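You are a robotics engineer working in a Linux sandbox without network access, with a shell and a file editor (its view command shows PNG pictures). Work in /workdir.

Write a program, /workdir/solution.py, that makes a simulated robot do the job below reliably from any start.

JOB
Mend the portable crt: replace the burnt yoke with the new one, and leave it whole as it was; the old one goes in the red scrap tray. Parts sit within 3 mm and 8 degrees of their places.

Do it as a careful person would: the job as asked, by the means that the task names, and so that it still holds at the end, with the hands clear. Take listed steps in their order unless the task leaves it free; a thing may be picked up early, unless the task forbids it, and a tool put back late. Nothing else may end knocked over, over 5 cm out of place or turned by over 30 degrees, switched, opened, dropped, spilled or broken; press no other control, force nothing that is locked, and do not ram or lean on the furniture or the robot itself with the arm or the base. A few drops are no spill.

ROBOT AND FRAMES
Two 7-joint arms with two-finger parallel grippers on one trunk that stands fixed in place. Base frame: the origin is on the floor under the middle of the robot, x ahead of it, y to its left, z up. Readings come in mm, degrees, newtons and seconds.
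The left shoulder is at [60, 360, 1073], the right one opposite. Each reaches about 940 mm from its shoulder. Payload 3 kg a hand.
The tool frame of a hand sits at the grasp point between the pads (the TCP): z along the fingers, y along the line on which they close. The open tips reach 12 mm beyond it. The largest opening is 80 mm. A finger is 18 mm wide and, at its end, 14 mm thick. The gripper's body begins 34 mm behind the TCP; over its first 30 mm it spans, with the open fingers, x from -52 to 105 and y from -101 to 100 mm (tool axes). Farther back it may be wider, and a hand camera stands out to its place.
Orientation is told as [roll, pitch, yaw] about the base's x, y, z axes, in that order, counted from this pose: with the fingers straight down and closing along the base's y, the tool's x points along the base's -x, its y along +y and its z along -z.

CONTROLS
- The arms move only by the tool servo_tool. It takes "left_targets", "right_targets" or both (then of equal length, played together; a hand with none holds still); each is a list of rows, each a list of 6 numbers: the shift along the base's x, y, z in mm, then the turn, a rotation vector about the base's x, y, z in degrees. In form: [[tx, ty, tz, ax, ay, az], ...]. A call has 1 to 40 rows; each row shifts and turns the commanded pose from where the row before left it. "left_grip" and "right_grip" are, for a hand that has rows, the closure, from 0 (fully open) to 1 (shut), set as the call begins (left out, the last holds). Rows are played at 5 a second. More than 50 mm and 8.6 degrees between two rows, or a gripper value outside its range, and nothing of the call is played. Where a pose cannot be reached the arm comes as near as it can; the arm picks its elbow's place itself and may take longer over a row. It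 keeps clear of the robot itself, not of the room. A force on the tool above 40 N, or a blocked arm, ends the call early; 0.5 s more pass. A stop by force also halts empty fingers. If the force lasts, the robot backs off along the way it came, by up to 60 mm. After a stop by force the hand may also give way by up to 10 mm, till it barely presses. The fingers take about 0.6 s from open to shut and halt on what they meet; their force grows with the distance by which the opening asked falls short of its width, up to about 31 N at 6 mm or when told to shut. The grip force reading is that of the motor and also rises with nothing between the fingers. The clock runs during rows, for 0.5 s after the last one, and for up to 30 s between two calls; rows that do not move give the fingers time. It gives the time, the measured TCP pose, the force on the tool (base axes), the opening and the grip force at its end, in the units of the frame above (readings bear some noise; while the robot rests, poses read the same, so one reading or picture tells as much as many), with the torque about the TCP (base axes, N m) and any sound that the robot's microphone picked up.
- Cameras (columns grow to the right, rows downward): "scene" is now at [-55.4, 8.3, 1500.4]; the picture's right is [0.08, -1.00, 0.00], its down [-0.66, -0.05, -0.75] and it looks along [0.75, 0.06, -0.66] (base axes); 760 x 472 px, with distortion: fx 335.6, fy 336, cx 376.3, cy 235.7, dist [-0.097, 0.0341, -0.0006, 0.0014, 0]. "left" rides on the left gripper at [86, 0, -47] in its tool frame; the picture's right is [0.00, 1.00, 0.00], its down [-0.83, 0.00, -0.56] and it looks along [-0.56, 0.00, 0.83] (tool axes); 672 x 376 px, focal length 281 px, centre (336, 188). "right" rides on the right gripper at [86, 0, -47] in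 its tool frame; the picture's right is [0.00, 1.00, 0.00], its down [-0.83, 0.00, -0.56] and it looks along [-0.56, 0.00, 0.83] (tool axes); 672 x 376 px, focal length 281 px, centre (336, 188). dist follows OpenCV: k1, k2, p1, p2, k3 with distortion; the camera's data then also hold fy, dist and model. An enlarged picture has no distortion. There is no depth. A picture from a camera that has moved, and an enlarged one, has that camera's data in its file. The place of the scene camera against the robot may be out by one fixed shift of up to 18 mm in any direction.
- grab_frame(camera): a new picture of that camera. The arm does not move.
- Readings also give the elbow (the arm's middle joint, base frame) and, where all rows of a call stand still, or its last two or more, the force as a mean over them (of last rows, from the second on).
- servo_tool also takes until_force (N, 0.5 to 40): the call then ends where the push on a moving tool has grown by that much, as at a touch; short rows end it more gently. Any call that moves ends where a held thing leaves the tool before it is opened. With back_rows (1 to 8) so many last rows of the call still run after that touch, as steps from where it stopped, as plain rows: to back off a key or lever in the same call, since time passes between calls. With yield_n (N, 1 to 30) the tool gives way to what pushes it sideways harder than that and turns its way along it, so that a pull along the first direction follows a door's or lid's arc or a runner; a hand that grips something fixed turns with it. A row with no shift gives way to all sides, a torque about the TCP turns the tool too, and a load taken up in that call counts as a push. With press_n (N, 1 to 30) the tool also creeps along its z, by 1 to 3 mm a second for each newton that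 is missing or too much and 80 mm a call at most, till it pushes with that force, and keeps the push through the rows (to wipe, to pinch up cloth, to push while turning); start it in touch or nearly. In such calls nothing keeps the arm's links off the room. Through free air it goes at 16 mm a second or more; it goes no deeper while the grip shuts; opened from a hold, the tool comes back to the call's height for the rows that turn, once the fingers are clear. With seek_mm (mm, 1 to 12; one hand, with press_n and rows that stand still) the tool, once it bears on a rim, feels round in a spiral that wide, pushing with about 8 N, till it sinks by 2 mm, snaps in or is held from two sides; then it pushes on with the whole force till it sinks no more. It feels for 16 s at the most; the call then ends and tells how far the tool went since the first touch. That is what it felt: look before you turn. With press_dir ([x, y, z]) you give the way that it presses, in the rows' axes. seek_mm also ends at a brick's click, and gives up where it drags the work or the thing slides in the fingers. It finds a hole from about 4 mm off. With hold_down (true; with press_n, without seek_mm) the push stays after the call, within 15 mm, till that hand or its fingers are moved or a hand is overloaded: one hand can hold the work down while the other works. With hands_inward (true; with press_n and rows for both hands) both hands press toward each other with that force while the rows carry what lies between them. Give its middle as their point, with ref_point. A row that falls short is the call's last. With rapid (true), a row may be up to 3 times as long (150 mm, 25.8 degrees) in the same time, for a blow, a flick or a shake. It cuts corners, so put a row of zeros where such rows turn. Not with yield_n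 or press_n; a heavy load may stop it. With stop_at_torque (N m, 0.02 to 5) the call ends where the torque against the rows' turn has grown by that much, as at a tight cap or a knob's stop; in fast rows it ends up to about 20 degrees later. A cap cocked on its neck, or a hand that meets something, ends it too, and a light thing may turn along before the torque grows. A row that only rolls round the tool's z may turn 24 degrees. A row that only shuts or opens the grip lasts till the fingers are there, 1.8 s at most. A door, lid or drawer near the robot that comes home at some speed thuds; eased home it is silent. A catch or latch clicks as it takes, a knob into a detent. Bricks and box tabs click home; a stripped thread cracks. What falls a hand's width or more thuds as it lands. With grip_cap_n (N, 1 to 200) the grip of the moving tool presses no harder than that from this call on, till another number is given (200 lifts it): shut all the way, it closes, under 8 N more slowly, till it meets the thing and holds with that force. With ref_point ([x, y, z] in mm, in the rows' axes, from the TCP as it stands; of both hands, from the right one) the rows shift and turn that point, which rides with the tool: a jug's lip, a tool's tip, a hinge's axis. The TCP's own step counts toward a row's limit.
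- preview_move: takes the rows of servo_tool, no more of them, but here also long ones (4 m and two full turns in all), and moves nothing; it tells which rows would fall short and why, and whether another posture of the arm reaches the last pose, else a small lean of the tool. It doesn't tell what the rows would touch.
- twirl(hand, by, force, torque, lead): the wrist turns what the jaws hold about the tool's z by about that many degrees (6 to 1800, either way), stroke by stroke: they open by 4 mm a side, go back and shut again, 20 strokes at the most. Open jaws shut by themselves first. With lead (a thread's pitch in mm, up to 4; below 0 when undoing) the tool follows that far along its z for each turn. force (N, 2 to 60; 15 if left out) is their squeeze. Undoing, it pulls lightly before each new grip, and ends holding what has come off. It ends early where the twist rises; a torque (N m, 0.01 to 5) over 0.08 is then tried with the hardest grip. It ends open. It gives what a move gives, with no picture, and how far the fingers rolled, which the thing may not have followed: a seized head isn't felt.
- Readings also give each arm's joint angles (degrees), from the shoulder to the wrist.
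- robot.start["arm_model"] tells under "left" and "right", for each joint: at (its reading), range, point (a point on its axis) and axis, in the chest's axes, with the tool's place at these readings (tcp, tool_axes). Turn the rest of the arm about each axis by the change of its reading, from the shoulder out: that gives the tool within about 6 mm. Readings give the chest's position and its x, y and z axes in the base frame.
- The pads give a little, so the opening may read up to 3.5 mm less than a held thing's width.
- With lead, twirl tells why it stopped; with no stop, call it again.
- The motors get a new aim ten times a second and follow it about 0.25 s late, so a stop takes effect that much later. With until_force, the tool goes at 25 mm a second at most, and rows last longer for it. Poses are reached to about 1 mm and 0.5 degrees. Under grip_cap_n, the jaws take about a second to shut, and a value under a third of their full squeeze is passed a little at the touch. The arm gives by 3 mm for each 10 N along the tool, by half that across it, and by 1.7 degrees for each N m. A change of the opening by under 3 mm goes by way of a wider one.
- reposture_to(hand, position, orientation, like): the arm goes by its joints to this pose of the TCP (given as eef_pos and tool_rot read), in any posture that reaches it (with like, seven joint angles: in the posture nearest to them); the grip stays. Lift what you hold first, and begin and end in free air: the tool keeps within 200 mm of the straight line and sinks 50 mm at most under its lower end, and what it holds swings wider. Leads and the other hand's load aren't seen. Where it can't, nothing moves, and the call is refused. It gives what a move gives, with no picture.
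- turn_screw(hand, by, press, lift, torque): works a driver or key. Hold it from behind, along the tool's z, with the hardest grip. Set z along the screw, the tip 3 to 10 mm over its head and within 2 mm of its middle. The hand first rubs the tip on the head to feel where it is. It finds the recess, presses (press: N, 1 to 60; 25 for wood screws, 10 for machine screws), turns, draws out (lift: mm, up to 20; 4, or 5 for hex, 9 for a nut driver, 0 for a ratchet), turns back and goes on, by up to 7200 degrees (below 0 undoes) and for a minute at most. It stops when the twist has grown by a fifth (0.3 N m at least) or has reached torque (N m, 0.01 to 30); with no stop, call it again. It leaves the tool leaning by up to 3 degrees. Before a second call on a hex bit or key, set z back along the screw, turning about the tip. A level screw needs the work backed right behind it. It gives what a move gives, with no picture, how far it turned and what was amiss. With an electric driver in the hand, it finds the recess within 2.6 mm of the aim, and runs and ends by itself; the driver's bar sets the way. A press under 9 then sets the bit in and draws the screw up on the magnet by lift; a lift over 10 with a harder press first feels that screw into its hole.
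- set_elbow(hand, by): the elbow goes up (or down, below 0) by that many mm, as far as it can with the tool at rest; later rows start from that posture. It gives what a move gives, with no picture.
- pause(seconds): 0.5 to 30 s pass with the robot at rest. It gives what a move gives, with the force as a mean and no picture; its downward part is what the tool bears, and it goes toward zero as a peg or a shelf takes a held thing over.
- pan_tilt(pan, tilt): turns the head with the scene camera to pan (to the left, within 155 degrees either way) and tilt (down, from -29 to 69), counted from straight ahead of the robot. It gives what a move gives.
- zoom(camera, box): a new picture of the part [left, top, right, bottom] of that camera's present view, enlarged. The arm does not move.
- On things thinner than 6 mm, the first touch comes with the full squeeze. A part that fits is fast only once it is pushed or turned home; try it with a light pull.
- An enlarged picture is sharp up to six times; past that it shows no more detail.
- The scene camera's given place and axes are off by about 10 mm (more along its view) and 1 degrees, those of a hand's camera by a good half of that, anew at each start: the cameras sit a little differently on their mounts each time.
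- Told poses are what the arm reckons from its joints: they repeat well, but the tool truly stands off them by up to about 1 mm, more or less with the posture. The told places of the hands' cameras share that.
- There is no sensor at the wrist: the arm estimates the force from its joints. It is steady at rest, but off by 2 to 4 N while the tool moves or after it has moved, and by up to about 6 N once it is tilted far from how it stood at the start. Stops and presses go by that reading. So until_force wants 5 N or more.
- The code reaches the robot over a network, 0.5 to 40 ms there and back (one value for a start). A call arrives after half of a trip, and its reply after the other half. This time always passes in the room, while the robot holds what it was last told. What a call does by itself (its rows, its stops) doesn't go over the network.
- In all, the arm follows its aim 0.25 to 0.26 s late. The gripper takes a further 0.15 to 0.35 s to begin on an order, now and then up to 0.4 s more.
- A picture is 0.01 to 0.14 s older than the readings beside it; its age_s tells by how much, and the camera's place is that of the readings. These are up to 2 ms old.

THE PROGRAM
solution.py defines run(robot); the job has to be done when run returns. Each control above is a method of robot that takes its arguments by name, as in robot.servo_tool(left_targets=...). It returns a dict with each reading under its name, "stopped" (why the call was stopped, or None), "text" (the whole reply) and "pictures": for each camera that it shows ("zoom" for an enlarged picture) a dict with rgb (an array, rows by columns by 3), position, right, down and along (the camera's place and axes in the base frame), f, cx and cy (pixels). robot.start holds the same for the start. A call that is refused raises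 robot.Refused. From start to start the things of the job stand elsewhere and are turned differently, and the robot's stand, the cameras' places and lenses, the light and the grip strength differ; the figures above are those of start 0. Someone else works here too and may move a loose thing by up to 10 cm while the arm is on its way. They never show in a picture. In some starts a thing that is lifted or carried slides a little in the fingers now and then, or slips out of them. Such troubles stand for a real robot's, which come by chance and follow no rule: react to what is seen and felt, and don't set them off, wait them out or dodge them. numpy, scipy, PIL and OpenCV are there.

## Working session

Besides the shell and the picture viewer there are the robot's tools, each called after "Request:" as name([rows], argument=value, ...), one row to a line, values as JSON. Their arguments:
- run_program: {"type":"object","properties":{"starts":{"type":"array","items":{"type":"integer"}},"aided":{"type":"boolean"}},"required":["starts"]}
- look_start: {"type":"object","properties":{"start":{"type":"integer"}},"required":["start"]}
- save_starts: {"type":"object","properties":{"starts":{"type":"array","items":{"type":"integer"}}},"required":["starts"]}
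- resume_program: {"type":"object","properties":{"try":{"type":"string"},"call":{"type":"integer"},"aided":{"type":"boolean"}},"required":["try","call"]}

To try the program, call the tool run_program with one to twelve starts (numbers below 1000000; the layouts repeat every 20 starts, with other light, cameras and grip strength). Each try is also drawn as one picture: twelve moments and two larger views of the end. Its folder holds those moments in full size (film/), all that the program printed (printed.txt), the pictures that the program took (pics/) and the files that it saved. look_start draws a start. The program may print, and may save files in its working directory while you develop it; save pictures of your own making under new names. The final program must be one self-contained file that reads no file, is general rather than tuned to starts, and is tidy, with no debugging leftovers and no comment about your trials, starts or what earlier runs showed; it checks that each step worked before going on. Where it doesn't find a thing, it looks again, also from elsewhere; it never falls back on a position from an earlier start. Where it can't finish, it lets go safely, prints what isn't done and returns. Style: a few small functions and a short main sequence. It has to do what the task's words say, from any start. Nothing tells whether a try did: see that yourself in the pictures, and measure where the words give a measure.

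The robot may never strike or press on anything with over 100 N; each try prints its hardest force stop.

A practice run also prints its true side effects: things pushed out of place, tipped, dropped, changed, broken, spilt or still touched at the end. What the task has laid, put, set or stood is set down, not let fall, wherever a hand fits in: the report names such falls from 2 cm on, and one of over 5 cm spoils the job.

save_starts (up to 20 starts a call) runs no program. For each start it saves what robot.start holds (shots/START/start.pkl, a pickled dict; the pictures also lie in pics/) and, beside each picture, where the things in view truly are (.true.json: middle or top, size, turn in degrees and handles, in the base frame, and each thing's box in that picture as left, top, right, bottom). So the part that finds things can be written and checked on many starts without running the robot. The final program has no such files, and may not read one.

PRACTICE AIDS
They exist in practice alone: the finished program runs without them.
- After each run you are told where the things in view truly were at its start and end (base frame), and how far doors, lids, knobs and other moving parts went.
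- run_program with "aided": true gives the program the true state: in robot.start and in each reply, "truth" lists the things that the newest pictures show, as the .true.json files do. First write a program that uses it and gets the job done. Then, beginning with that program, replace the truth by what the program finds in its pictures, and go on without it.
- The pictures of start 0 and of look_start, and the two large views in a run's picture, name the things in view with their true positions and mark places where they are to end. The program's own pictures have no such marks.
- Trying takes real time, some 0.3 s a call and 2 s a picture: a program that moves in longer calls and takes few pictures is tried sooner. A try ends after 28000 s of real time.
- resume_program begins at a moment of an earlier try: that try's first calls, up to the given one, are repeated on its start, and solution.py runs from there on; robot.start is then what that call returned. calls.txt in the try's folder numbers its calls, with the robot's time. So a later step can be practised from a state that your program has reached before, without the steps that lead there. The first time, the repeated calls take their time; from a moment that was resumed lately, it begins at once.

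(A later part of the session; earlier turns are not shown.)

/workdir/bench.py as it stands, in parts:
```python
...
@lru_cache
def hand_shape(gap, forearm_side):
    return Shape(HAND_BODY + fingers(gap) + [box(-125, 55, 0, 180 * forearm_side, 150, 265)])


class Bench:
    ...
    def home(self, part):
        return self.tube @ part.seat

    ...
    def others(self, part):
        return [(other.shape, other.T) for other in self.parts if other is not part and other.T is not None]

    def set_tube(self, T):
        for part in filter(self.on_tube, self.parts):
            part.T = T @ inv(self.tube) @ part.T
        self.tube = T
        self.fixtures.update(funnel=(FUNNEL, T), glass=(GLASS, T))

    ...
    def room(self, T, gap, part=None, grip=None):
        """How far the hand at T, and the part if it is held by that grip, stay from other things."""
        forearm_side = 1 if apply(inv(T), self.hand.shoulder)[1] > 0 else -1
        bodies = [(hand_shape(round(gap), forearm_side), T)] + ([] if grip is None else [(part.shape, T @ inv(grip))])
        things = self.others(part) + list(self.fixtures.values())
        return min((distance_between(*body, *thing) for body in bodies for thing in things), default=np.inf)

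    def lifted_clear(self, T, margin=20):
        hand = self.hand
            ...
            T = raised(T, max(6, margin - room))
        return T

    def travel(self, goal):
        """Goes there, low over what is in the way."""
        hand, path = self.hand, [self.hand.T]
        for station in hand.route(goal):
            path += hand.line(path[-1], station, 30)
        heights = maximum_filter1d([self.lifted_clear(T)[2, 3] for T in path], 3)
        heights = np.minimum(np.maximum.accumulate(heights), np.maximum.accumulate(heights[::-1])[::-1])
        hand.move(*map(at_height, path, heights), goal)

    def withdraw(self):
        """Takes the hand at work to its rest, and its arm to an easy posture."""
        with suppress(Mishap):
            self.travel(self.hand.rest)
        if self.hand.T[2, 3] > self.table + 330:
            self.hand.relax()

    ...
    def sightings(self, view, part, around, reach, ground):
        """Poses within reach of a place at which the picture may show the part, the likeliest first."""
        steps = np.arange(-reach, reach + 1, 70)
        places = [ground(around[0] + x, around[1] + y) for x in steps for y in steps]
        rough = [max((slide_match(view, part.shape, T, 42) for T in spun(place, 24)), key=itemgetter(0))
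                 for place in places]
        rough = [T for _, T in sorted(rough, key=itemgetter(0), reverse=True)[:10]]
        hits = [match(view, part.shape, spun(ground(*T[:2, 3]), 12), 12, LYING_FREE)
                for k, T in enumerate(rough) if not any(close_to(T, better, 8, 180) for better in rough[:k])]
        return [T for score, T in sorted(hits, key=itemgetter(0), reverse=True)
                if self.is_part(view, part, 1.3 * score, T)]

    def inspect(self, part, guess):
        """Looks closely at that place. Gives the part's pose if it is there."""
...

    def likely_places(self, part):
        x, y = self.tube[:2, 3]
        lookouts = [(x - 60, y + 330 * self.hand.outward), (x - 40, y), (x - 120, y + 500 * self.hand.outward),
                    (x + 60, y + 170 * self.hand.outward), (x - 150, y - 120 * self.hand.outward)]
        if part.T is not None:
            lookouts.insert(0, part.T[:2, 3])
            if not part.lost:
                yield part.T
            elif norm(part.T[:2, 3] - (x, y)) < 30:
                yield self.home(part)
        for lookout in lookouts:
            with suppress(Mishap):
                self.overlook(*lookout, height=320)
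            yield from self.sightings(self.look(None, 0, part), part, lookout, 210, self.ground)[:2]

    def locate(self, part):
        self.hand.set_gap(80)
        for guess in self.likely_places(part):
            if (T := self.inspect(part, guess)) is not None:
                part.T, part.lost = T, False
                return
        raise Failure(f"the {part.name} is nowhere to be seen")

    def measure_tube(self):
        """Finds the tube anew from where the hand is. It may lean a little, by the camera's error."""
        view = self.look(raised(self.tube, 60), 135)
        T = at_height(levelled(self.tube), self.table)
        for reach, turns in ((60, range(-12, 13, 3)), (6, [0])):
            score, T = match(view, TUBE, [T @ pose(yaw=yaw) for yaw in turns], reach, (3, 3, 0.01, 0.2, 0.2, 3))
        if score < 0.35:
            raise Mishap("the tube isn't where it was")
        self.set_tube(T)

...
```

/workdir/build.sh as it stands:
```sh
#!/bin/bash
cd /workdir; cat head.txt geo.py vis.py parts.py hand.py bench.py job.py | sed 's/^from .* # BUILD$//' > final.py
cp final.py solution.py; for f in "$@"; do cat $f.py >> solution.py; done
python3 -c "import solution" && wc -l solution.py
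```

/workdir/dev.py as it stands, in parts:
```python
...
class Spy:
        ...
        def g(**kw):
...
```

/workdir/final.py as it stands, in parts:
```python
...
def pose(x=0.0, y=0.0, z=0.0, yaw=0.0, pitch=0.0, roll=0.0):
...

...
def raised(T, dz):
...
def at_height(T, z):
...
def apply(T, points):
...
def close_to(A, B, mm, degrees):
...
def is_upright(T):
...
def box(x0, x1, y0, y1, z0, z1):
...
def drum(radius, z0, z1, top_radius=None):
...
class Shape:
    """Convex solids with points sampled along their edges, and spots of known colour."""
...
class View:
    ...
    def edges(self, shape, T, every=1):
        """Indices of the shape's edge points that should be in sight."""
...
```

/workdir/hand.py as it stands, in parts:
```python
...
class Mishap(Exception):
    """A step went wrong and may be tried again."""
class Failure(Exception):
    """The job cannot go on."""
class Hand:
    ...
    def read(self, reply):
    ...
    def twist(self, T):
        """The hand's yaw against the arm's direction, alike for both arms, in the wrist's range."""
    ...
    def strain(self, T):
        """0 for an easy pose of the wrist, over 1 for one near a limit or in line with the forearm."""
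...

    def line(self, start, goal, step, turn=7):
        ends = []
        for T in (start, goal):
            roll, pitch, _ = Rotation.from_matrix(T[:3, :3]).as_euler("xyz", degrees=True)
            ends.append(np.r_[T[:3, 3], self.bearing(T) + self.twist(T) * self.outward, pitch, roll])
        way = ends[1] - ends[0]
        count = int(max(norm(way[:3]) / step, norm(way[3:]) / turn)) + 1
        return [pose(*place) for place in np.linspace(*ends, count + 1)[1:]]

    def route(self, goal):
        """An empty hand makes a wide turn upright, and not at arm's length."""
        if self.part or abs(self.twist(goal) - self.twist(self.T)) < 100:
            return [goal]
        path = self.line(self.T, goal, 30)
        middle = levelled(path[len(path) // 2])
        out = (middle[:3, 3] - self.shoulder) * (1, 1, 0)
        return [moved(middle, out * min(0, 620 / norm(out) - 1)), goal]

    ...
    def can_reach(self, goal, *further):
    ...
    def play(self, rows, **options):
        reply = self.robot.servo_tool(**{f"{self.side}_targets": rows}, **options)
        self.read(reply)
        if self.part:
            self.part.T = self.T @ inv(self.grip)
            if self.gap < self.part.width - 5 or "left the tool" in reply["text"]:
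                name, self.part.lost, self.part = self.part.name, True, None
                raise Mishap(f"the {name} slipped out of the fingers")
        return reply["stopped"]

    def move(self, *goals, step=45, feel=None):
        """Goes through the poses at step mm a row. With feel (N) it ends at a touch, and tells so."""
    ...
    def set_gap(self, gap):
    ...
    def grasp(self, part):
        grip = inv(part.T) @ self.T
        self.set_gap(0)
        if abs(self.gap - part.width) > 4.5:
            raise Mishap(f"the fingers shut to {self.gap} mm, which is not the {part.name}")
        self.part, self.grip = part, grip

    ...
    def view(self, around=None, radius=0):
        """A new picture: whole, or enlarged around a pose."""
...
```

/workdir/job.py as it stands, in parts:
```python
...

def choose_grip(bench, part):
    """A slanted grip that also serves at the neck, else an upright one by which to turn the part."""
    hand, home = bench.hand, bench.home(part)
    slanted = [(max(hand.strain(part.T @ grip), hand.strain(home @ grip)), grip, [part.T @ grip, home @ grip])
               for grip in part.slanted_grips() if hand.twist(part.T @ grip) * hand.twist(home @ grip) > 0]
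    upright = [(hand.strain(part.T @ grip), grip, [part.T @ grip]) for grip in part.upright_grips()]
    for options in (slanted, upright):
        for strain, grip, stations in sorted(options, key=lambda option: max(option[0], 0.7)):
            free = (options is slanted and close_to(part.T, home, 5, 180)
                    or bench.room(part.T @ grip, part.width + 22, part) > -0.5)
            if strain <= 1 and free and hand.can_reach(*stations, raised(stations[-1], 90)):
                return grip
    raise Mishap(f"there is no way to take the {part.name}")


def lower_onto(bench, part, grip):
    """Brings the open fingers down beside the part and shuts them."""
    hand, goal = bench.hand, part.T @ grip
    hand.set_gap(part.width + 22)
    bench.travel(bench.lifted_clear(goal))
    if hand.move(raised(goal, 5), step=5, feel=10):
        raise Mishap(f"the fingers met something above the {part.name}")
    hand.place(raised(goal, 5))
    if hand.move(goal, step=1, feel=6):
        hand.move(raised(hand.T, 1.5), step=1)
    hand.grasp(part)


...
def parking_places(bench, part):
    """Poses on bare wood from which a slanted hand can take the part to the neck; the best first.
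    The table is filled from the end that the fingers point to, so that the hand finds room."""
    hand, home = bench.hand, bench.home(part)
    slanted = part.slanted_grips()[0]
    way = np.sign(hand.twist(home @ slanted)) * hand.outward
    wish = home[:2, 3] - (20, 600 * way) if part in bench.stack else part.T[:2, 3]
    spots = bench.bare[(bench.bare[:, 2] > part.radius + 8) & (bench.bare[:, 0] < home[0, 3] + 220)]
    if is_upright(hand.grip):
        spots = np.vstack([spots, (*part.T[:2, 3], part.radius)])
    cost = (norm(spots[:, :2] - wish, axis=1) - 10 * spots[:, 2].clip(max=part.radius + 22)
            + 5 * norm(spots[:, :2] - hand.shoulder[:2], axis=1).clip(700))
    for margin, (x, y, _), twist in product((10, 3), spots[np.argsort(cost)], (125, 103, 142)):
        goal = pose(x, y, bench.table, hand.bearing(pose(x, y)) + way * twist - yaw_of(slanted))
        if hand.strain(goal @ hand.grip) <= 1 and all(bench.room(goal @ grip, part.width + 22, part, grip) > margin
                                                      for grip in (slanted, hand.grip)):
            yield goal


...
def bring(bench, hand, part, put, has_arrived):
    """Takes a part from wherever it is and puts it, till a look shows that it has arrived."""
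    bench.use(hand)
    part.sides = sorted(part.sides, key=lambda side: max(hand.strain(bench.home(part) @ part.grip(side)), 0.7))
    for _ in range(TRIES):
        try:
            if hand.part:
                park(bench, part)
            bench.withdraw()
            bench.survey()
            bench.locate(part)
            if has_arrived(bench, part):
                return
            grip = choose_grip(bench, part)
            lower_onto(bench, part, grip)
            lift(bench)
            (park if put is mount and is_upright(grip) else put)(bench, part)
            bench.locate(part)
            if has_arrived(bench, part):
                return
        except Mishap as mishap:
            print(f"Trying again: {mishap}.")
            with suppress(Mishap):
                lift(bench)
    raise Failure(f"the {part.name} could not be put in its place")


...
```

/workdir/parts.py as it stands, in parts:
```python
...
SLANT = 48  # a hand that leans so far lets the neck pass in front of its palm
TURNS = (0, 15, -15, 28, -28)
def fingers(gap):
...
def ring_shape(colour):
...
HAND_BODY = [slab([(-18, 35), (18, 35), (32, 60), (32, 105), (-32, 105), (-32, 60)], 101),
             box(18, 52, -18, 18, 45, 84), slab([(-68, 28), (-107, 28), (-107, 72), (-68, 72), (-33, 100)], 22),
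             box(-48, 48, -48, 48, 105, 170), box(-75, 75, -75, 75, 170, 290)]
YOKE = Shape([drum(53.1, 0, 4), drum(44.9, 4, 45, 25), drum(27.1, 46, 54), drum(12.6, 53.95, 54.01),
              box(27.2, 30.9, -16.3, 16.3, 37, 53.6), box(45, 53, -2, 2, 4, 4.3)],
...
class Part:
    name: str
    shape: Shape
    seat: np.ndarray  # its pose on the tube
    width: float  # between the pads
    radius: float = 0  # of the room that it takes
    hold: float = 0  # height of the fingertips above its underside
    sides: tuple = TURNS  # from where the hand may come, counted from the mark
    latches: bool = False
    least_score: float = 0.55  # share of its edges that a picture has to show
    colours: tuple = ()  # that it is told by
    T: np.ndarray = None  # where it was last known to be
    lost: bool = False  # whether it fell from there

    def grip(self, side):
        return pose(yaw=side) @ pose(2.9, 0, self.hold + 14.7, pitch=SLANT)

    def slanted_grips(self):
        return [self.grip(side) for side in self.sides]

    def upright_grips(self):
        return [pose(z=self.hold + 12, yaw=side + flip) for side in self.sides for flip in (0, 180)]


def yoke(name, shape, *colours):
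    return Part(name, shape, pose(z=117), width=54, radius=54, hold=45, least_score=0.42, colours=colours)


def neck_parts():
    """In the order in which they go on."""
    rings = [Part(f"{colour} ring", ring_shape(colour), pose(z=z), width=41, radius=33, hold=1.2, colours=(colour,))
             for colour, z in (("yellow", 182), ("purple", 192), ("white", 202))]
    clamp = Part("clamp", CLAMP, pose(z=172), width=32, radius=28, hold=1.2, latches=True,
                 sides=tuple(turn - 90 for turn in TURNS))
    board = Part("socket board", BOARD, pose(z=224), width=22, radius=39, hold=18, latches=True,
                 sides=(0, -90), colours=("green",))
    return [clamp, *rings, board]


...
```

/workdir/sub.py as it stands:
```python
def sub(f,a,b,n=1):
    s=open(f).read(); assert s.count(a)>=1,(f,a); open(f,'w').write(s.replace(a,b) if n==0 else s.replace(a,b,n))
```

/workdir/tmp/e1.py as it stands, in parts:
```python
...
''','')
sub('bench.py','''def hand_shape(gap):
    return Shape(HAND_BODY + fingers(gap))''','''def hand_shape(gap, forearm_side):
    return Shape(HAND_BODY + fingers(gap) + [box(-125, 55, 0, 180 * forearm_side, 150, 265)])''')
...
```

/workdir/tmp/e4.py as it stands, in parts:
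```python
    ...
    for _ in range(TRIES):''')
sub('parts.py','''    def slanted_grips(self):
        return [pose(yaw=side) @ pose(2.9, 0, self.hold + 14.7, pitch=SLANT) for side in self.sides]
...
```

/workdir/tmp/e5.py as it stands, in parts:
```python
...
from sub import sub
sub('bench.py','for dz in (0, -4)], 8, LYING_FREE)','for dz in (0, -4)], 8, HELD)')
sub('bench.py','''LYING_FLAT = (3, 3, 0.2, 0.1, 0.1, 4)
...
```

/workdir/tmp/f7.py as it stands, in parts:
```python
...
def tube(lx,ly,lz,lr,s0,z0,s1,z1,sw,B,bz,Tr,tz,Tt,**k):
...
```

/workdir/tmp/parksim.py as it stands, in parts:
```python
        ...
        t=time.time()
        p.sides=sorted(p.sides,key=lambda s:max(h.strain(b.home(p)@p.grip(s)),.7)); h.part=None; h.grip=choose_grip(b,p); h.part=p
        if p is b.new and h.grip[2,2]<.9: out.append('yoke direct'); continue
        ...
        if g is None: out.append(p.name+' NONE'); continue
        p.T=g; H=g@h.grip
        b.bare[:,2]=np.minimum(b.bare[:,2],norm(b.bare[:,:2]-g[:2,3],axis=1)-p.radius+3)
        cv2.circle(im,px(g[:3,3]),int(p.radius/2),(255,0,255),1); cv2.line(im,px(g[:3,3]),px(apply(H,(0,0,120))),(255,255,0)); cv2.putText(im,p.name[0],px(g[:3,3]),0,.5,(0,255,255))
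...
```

```bash
cd /workdir && cat > tmp/e6.py <<'E'
import sys,re; sys.path.insert(0,'.')
from sub import sub
def between(f,a,b,new):
    s=open(f).read(); i=s.index(a); j=s.index(b,i); open(f,'w').write(s[:i]+new+s[j:])
between('parts.py','    lost: bool','def yoke(','''    lost: bool = False  # whether it fell from there
    dropped: bool = False  # whether it fell since it was last taken

    def grip(self, side, slant=SLANT):
        cos, sin = np.cos(np.radians(slant)), np.sin(np.radians(slant))
        return pose(yaw=side) @ pose(3.9 * sin, 0, self.hold + 12 * cos + 9 * sin, pitch=slant)


''')
sub('parts.py','''    rings = [Part(f"{colour} ring", ring_shape(colour), pose(z=z), width=41, radius=33, hold=1.2, colours=(colour,))
''','''    rings = [Part(f"{colour} ring", ring_shape(colour), pose(z=z), width=41, radius=33, hold=1.2,
                  sides=TURNS + (-90,), colours=(colour,))
''')
sub('hand.py','''                name, self.part.lost, self.part = self.part.name, True, None
                raise Mishap(f"the {name} slipped out of the fingers")''','''                part, self.part = self.part, None
                part.lost = part.dropped = True
                raise Mishap(f"the {part.name} slipped out of the fingers")''')
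sub('hand.py','self.part, self.grip = part, grip','self.part, self.grip, part.dropped = part, grip, False')
sub('hand.py','''        """An empty hand makes a wide turn upright, and not at arm's length."""
''','''        """The stations on the way: an empty hand makes a wide turn upright, and not at arm's length."""
''')
between('bench.py','    def travel(self','    def withdraw(','''    def bad_ground(self, places):
        """At which of these places the held part is over the tube, another part or the table's edge."""
        part, offsets = self.hand.part, places - self.tube[:2, 3]
        bad = np.all(abs(offsets) < np.add((90, 115), part.radius), axis=-1) | (offsets[..., 0] < part.radius - 196)
        for shape, T in self.others(part):
            bad |= norm(places - T[:2, 3], axis=-1) < shape.radius + part.radius - 10
        return bad

    def carry_path(self, goal):
        """A path that bends round what a part should not fall on, and keeps low over the bare table."""
        hand, start, end = self.hand, self.hand.T[:2, 3], goal[:2, 3]
        bends = np.vstack([(start + end) / 2, self.free_spots(20, 80)[:, :2]])
        cost = sum(norm(bends - place, axis=1) * (1 + 4 * self.bad_ground(np.linspace(place, bends, 30)).mean(axis=0))
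                   for place in (start, end))
        bend = bends[cost.argmin()]
        middle = min(hand.line(hand.T, goal, 10), key=lambda T: norm(T[:2, 3] - bend))
        middle[:2, 3] = bend
        path = hand.line(hand.T, middle, 30) + hand.line(middle, goal, 30)
        return [T if self.bad_ground(T[:2, 3]) else at_height(T, self.table) for T in path[:-1]] + [goal]

    def travel(self, goal):
        """Goes there, low over what is in the way."""
        hand, path = self.hand, [self.hand.T]
        for station in hand.route(goal):
            path += self.carry_path(station) if hand.part else hand.line(path[-1], station, 30)
        heights = maximum_filter1d([self.lifted_clear(T)[2, 3] for T in path], 3)
        heights = np.minimum(np.maximum.accumulate(heights), np.maximum.accumulate(heights[::-1])[::-1])
        hand.move(*map(at_height, path, heights), goal)

''')
sub('bench.py','''    def set_tube(self, T):''','''    def free_spots(self, room, beyond_tube):
        return self.bare[(self.bare[:, 2] > room) & (self.bare[:, 0] < self.tube[0, 3] + beyond_tube)]

    def set_tube(self, T):''')
sub('bench.py','''        rough = [T for _, T in sorted(rough, key=itemgetter(0), reverse=True)[:10]]
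''','''        rough = [T for _, T in sorted(rough, key=itemgetter(0), reverse=True)
                 if len(view.edges(part.shape, T)) > 0.2 * len(part.shape.points)][:10]
''')
sub('bench.py','elif norm(part.T[:2, 3] - (x, y)) < 30:','elif norm(part.T[:2, 3] - (x, y)) < 200:')
between('bench.py','    def locate(self','    def measure_tube(','''    def locate(self, part, needed=True):
        """Finds the part. One that fell and isn't needed yet may stay unfound till it is."""
        self.hand.set_gap(80)
        for guess in self.likely_places(part):
            with suppress(Mishap):
                if (T := self.inspect(part, guess)) is not None:
                    part.T, part.lost = T, False
                    return
        if needed or not part.lost:
            raise Failure(f"the {part.name} is nowhere to be seen")
        part.T = None

''')
between('job.py','def choose_grip(','def lower_onto(','''def can_take(bench, part, grip, places):
    """Whether that grip has room where the part lies, and suits the arm at all of the part's places."""
    hand, stations = bench.hand, [place @ grip for place in places]
    return (all(hand.strain(T) <= 1 and hand.twist(T) * hand.twist(stations[0]) >= 0 for T in stations)
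            and apply(stations[0], np.vstack(HAND_BODY))[:, 2].min() > bench.table + 1
            and (close_to(part.T, bench.home(part), 5, 180) and not is_upright(grip)
                 or bench.room(stations[0], part.width + 22, part) > -0.5)
            and hand.can_reach(*stations, raised(stations[-1], 90)))


def choose_grip(bench, part):
    """A grip, and whether it serves at the neck; if not, it serves to turn the part or to move it into the open."""
    all_round = [side + flip for side in part.sides for flip in (0, 180)]
    for sides, slant in ((part.sides, SLANT), (all_round, 0), (all_round, 22), (all_round, SLANT)):
        places = [part.T, bench.home(part)] if sides is part.sides else [part.T]
        for side in bench.hand.easiest_first(part, sides, slant, places):
            if can_take(bench, part, part.grip(side, slant), places):
                return part.grip(side, slant), sides is part.sides
    raise Mishap(f"there is no way to take the {part.name}")


''')
sub('hand.py','''    def line(self''','''    def easiest_first(self, part, sides, slant, places):
        return sorted(sides, key=lambda side: max(0.7, *(self.strain(T @ part.grip(side, slant)) for T in places)))

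    def line(self''')
sub('job.py','part.sides = sorted(part.sides, key=lambda side: max(hand.strain(bench.home(part) @ part.grip(side)), 0.7))','part.sides = hand.easiest_first(part, part.sides, SLANT, [bench.home(part)])')
sub('job.py','''    slanted = part.slanted_grips()[0]
    way = np.sign(hand.twist(home @ slanted)) * hand.outward
    wish = home[:2, 3] - (20, 600 * way) if part in bench.stack else part.T[:2, 3]
    spots = bench.bare[(bench.bare[:, 2] > part.radius + 8) & (bench.bare[:, 0] < home[0, 3] + 220)]
    if is_upright(hand.grip):
        spots = np.vstack([spots, (*part.T[:2, 3], part.radius)])
''','''    spots, slanted, later = bench.free_spots(part.radius + 8, 220), hand.grip, hand.T
    if is_upright(hand.grip):
        spots, slanted = np.vstack([spots, (*part.T[:2, 3], part.radius)]), part.grip(part.sides[0])
        later = home @ slanted
    way = np.sign(hand.twist(later)) * hand.outward
    wish = home[:2, 3] - (20, 600 * way) if part in bench.stack else part.T[:2, 3]
''')
sub('job.py','''            bench.locate(part)
            if has_arrived(bench, part):
                return
            grip = choose_grip(bench, part)
''','''            bench.locate(part, needed=put is not park)
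            if has_arrived(bench, part) and (put is park or not part.dropped):
                return
            grip, for_neck = choose_grip(bench, part)
''')
sub('job.py','put is mount and is_upright(grip)','put is mount and not for_neck')
E
python3 tmp/e6.py
python3 - <<'E'
from sub import sub
sub('tmp/parksim.py','h.grip=choose_grip(b,p); h.part=p','h.grip=choose_grip(b,p)[0]; h.part=p; h.gap=p.width; h.T=b.lifted_clear(raised(p.T@h.grip,10),8)')
sub('tmp/parksim.py',"        p.T=g; H=g@h.grip\n","""        H=g@h.grip; P=[]; h.move=lambda *a,**k:P.extend(a); b.__class__.travel(b,b.lifted_clear(raised(H,35))); p.T=g
        for A,C in zip(P,P[1:]): z=int(np.clip(C[2,3]-760,0,255)); cv2.line(im,px(A[:3,3]),px(C[:3,3]),(255-z,0,z),2)
""")
E
python3 tmp/parksim.py 014_start13 015_start3 016_start{0,1,4,6,8,9,11,14} 017_start{15,18}| sed -E 's/ tw[-0-9]+ / /g'
```

```text
014_start13 | [590. -99.] | end 628 | s 26 1.6s | w 17 1.8s | p 14 2.2s | y 12 2.0s | c 20 1.4s | yoke direct
015_start3 | [640. -50.] | end 628 | s 26 1.2s | w 16 1.5s | p 19 2.5s | y 18 1.5s | c 10 1.2s | n 28 0.6s
016_start0 | [ 740. -100.] | end 628 | s 15 1.9s | w 15 1.4s | p 12 1.3s | y 25 1.6s | c 13 0.9s | yoke direct
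016_start1 | [590. -49.] | end 628 | s 26 2.5s | w 17 2.9s | p 19 2.6s | y 10 2.7s | c 16 1.7s | yoke direct
016_start4 | [590.   1.] | end 628 | s 13 1.7s | w 13 1.5s | p 11 2.2s | y 12 1.7s | c 32 1.7s | n 23 0.5s
016_start6 | [690.  -1.] | end 628 | s 33 1.3s | w 13 2.4s | p 20 2.7s | y 13 2.8s | c 16 1.5s | n 34 2.3s
016_start8 | [590. -49.] | end 628 | s 10 1.8s | w 26 2.6s | p 17 3.1s | y 15 2.7s | c 12 1.8s | yoke direct
016_start9 | [640.  -0.] | end 628 | s 48 1.5s | w 27 2.4s | p 18 1.9s | y 15 1.7s | c 12 1.7s | n 33 0.6s
016_start11 | [689.   1.] | end 628 | s 29 0.7s | w 23 2.2s | p 17 1.7s | y 11 3.7s | c 26 0.8s | n 23 0.4s
016_start14 | [690.  51.] | end 628 | s 63 1.1s | w 27 1.2s | p 20 2.0s | y 12 1.7s | c 19 1.7s | n 25 0.7s
017_start15 | [590. -50.] | end 628 | s 11 1.5s | w 14 2.3s | p 17 1.3s | y 15 2.9s | c 15 1.7s | n 31 0.3s
017_start18 | [690.  -0.] | end 628 | s 17 1.9s | w 26 3.2s | p 17 2.8s | y 13 2.2s | c 10 1.9s | n 36 1.2s
```

View /workdir/tmp/m.png

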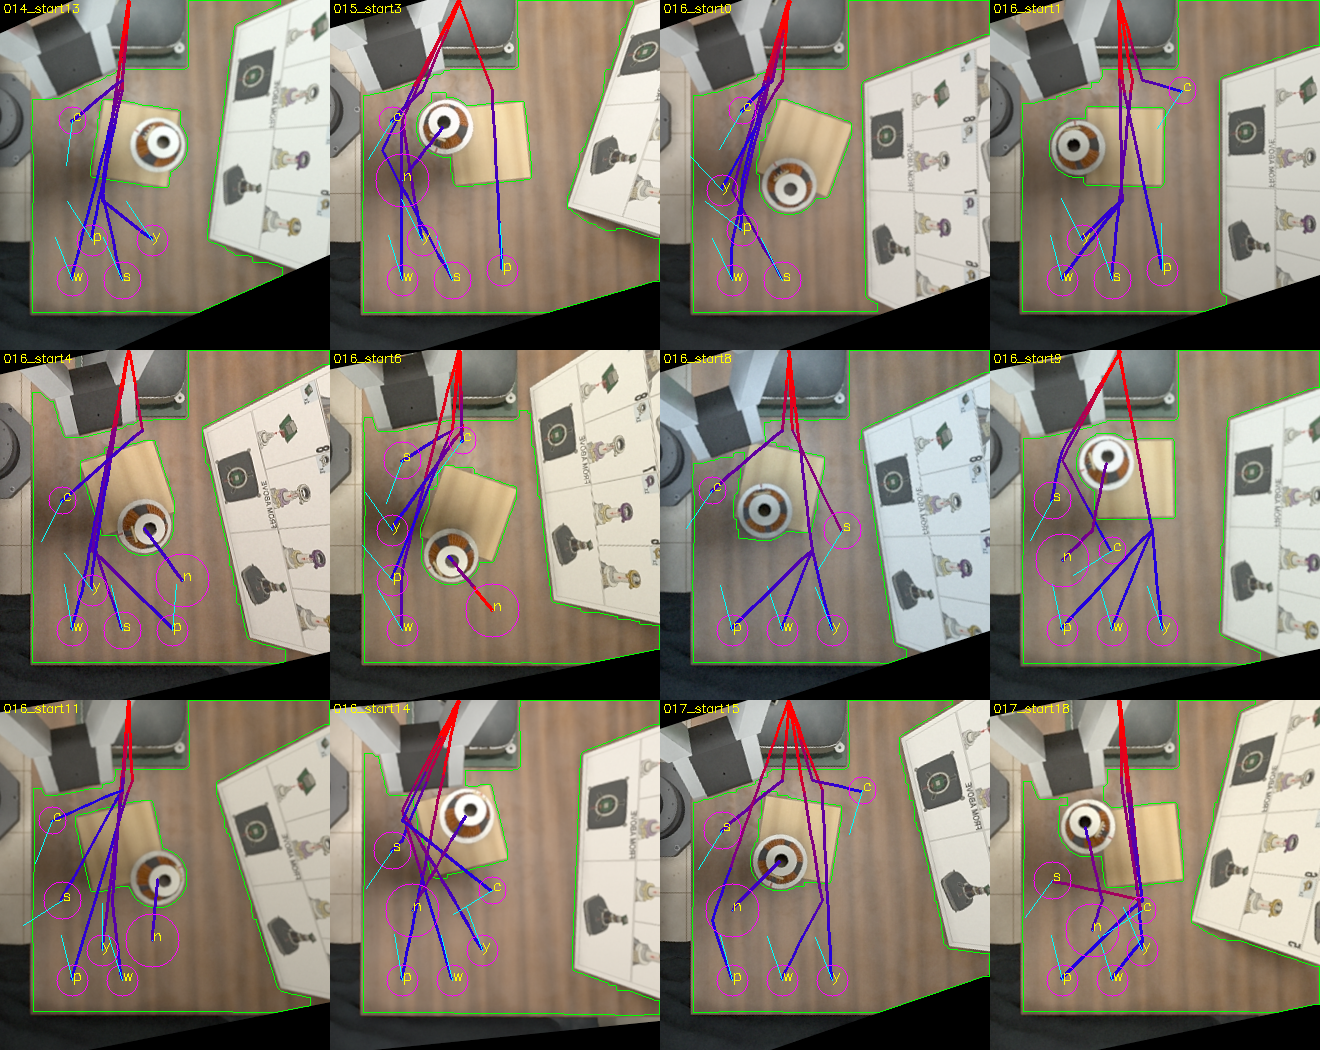

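```bash
cd /workdir && cat > tmp/e7.py <<'E'
import sys,re; sys.path.insert(0,'.')
from sub import sub
sub('bench.py','''def hand_shape(gap, forearm_side):
    return Shape(HAND_BODY + fingers(gap) + [box(-125, 55, 0, 180 * forearm_side, 150, 265)])''','''def hand_shape(gap):
    return Shape(HAND_BODY + fingers(gap))''')
sub('bench.py','''        forearm_side = 1 if apply(inv(T), self.hand.shoulder)[1] > 0 else -1
        bodies = [(hand_shape(round(gap), forearm_side), T)] + ([] if grip is None else [(part.shape, T @ inv(grip))])
''','''        x, y, _ = apply(inv(T), self.hand.shoulder + (0, 0, 350))
        bodies = [(hand_shape(round(gap)), T), (WRIST, T @ pose(yaw=np.degrees(np.arctan2(y, x))))]
        bodies += [] if grip is None else [(part.shape, T @ inv(grip))]
''')
sub('parts.py','YOKE = Shape([drum(53.1','WRIST = Shape([box(0, 170, -75, 75, 150, 265)])  # x toward the elbow\nYOKE = Shape([drum(53.1')
E
python3 tmp/e7.py; python3 tmp/parksim.py 016_start{0,6,8,11} 017_start{15,18}| sed -E 's/ tw[-0-9]+ / /g'; ./build.sh dev
```

```text
016_start0 | [ 740. -100.] | end 628 | s 15 1.2s | w 15 1.4s | p 12 1.2s | y 27 1.3s | c 13 0.7s | yoke direct
016_start6 | [690.  -1.] | end 628 | s 33 0.7s | w 17 2.0s | p 20 2.3s | y 12 3.2s | c 16 1.4s | n 36 0.2s
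016_start8 | [590. -49.] | end 628 | s 10 1.0s | w 26 2.5s | p 17 2.7s | y 15 2.6s | c 12 1.5s | yoke direct
016_start11 | [689.   1.] | end 628 | s 29 0.6s | w 23 2.0s | p 17 1.5s | y 11 3.4s | c 26 0.7s | n 36 0.2s
017_start15 | [590. -50.] | end 628 | s 11 1.2s | w 14 2.3s | p 17 1.0s | y 15 2.8s | c 16 1.4s | n 43 0.2s
017_start18 | [690.  -0.] | end 628 | s 17 1.4s | w 26 2.2s | p 17 2.2s | y 13 2.1s | c 10 1.5s | n 30 1.2s
1233 solution.py
```

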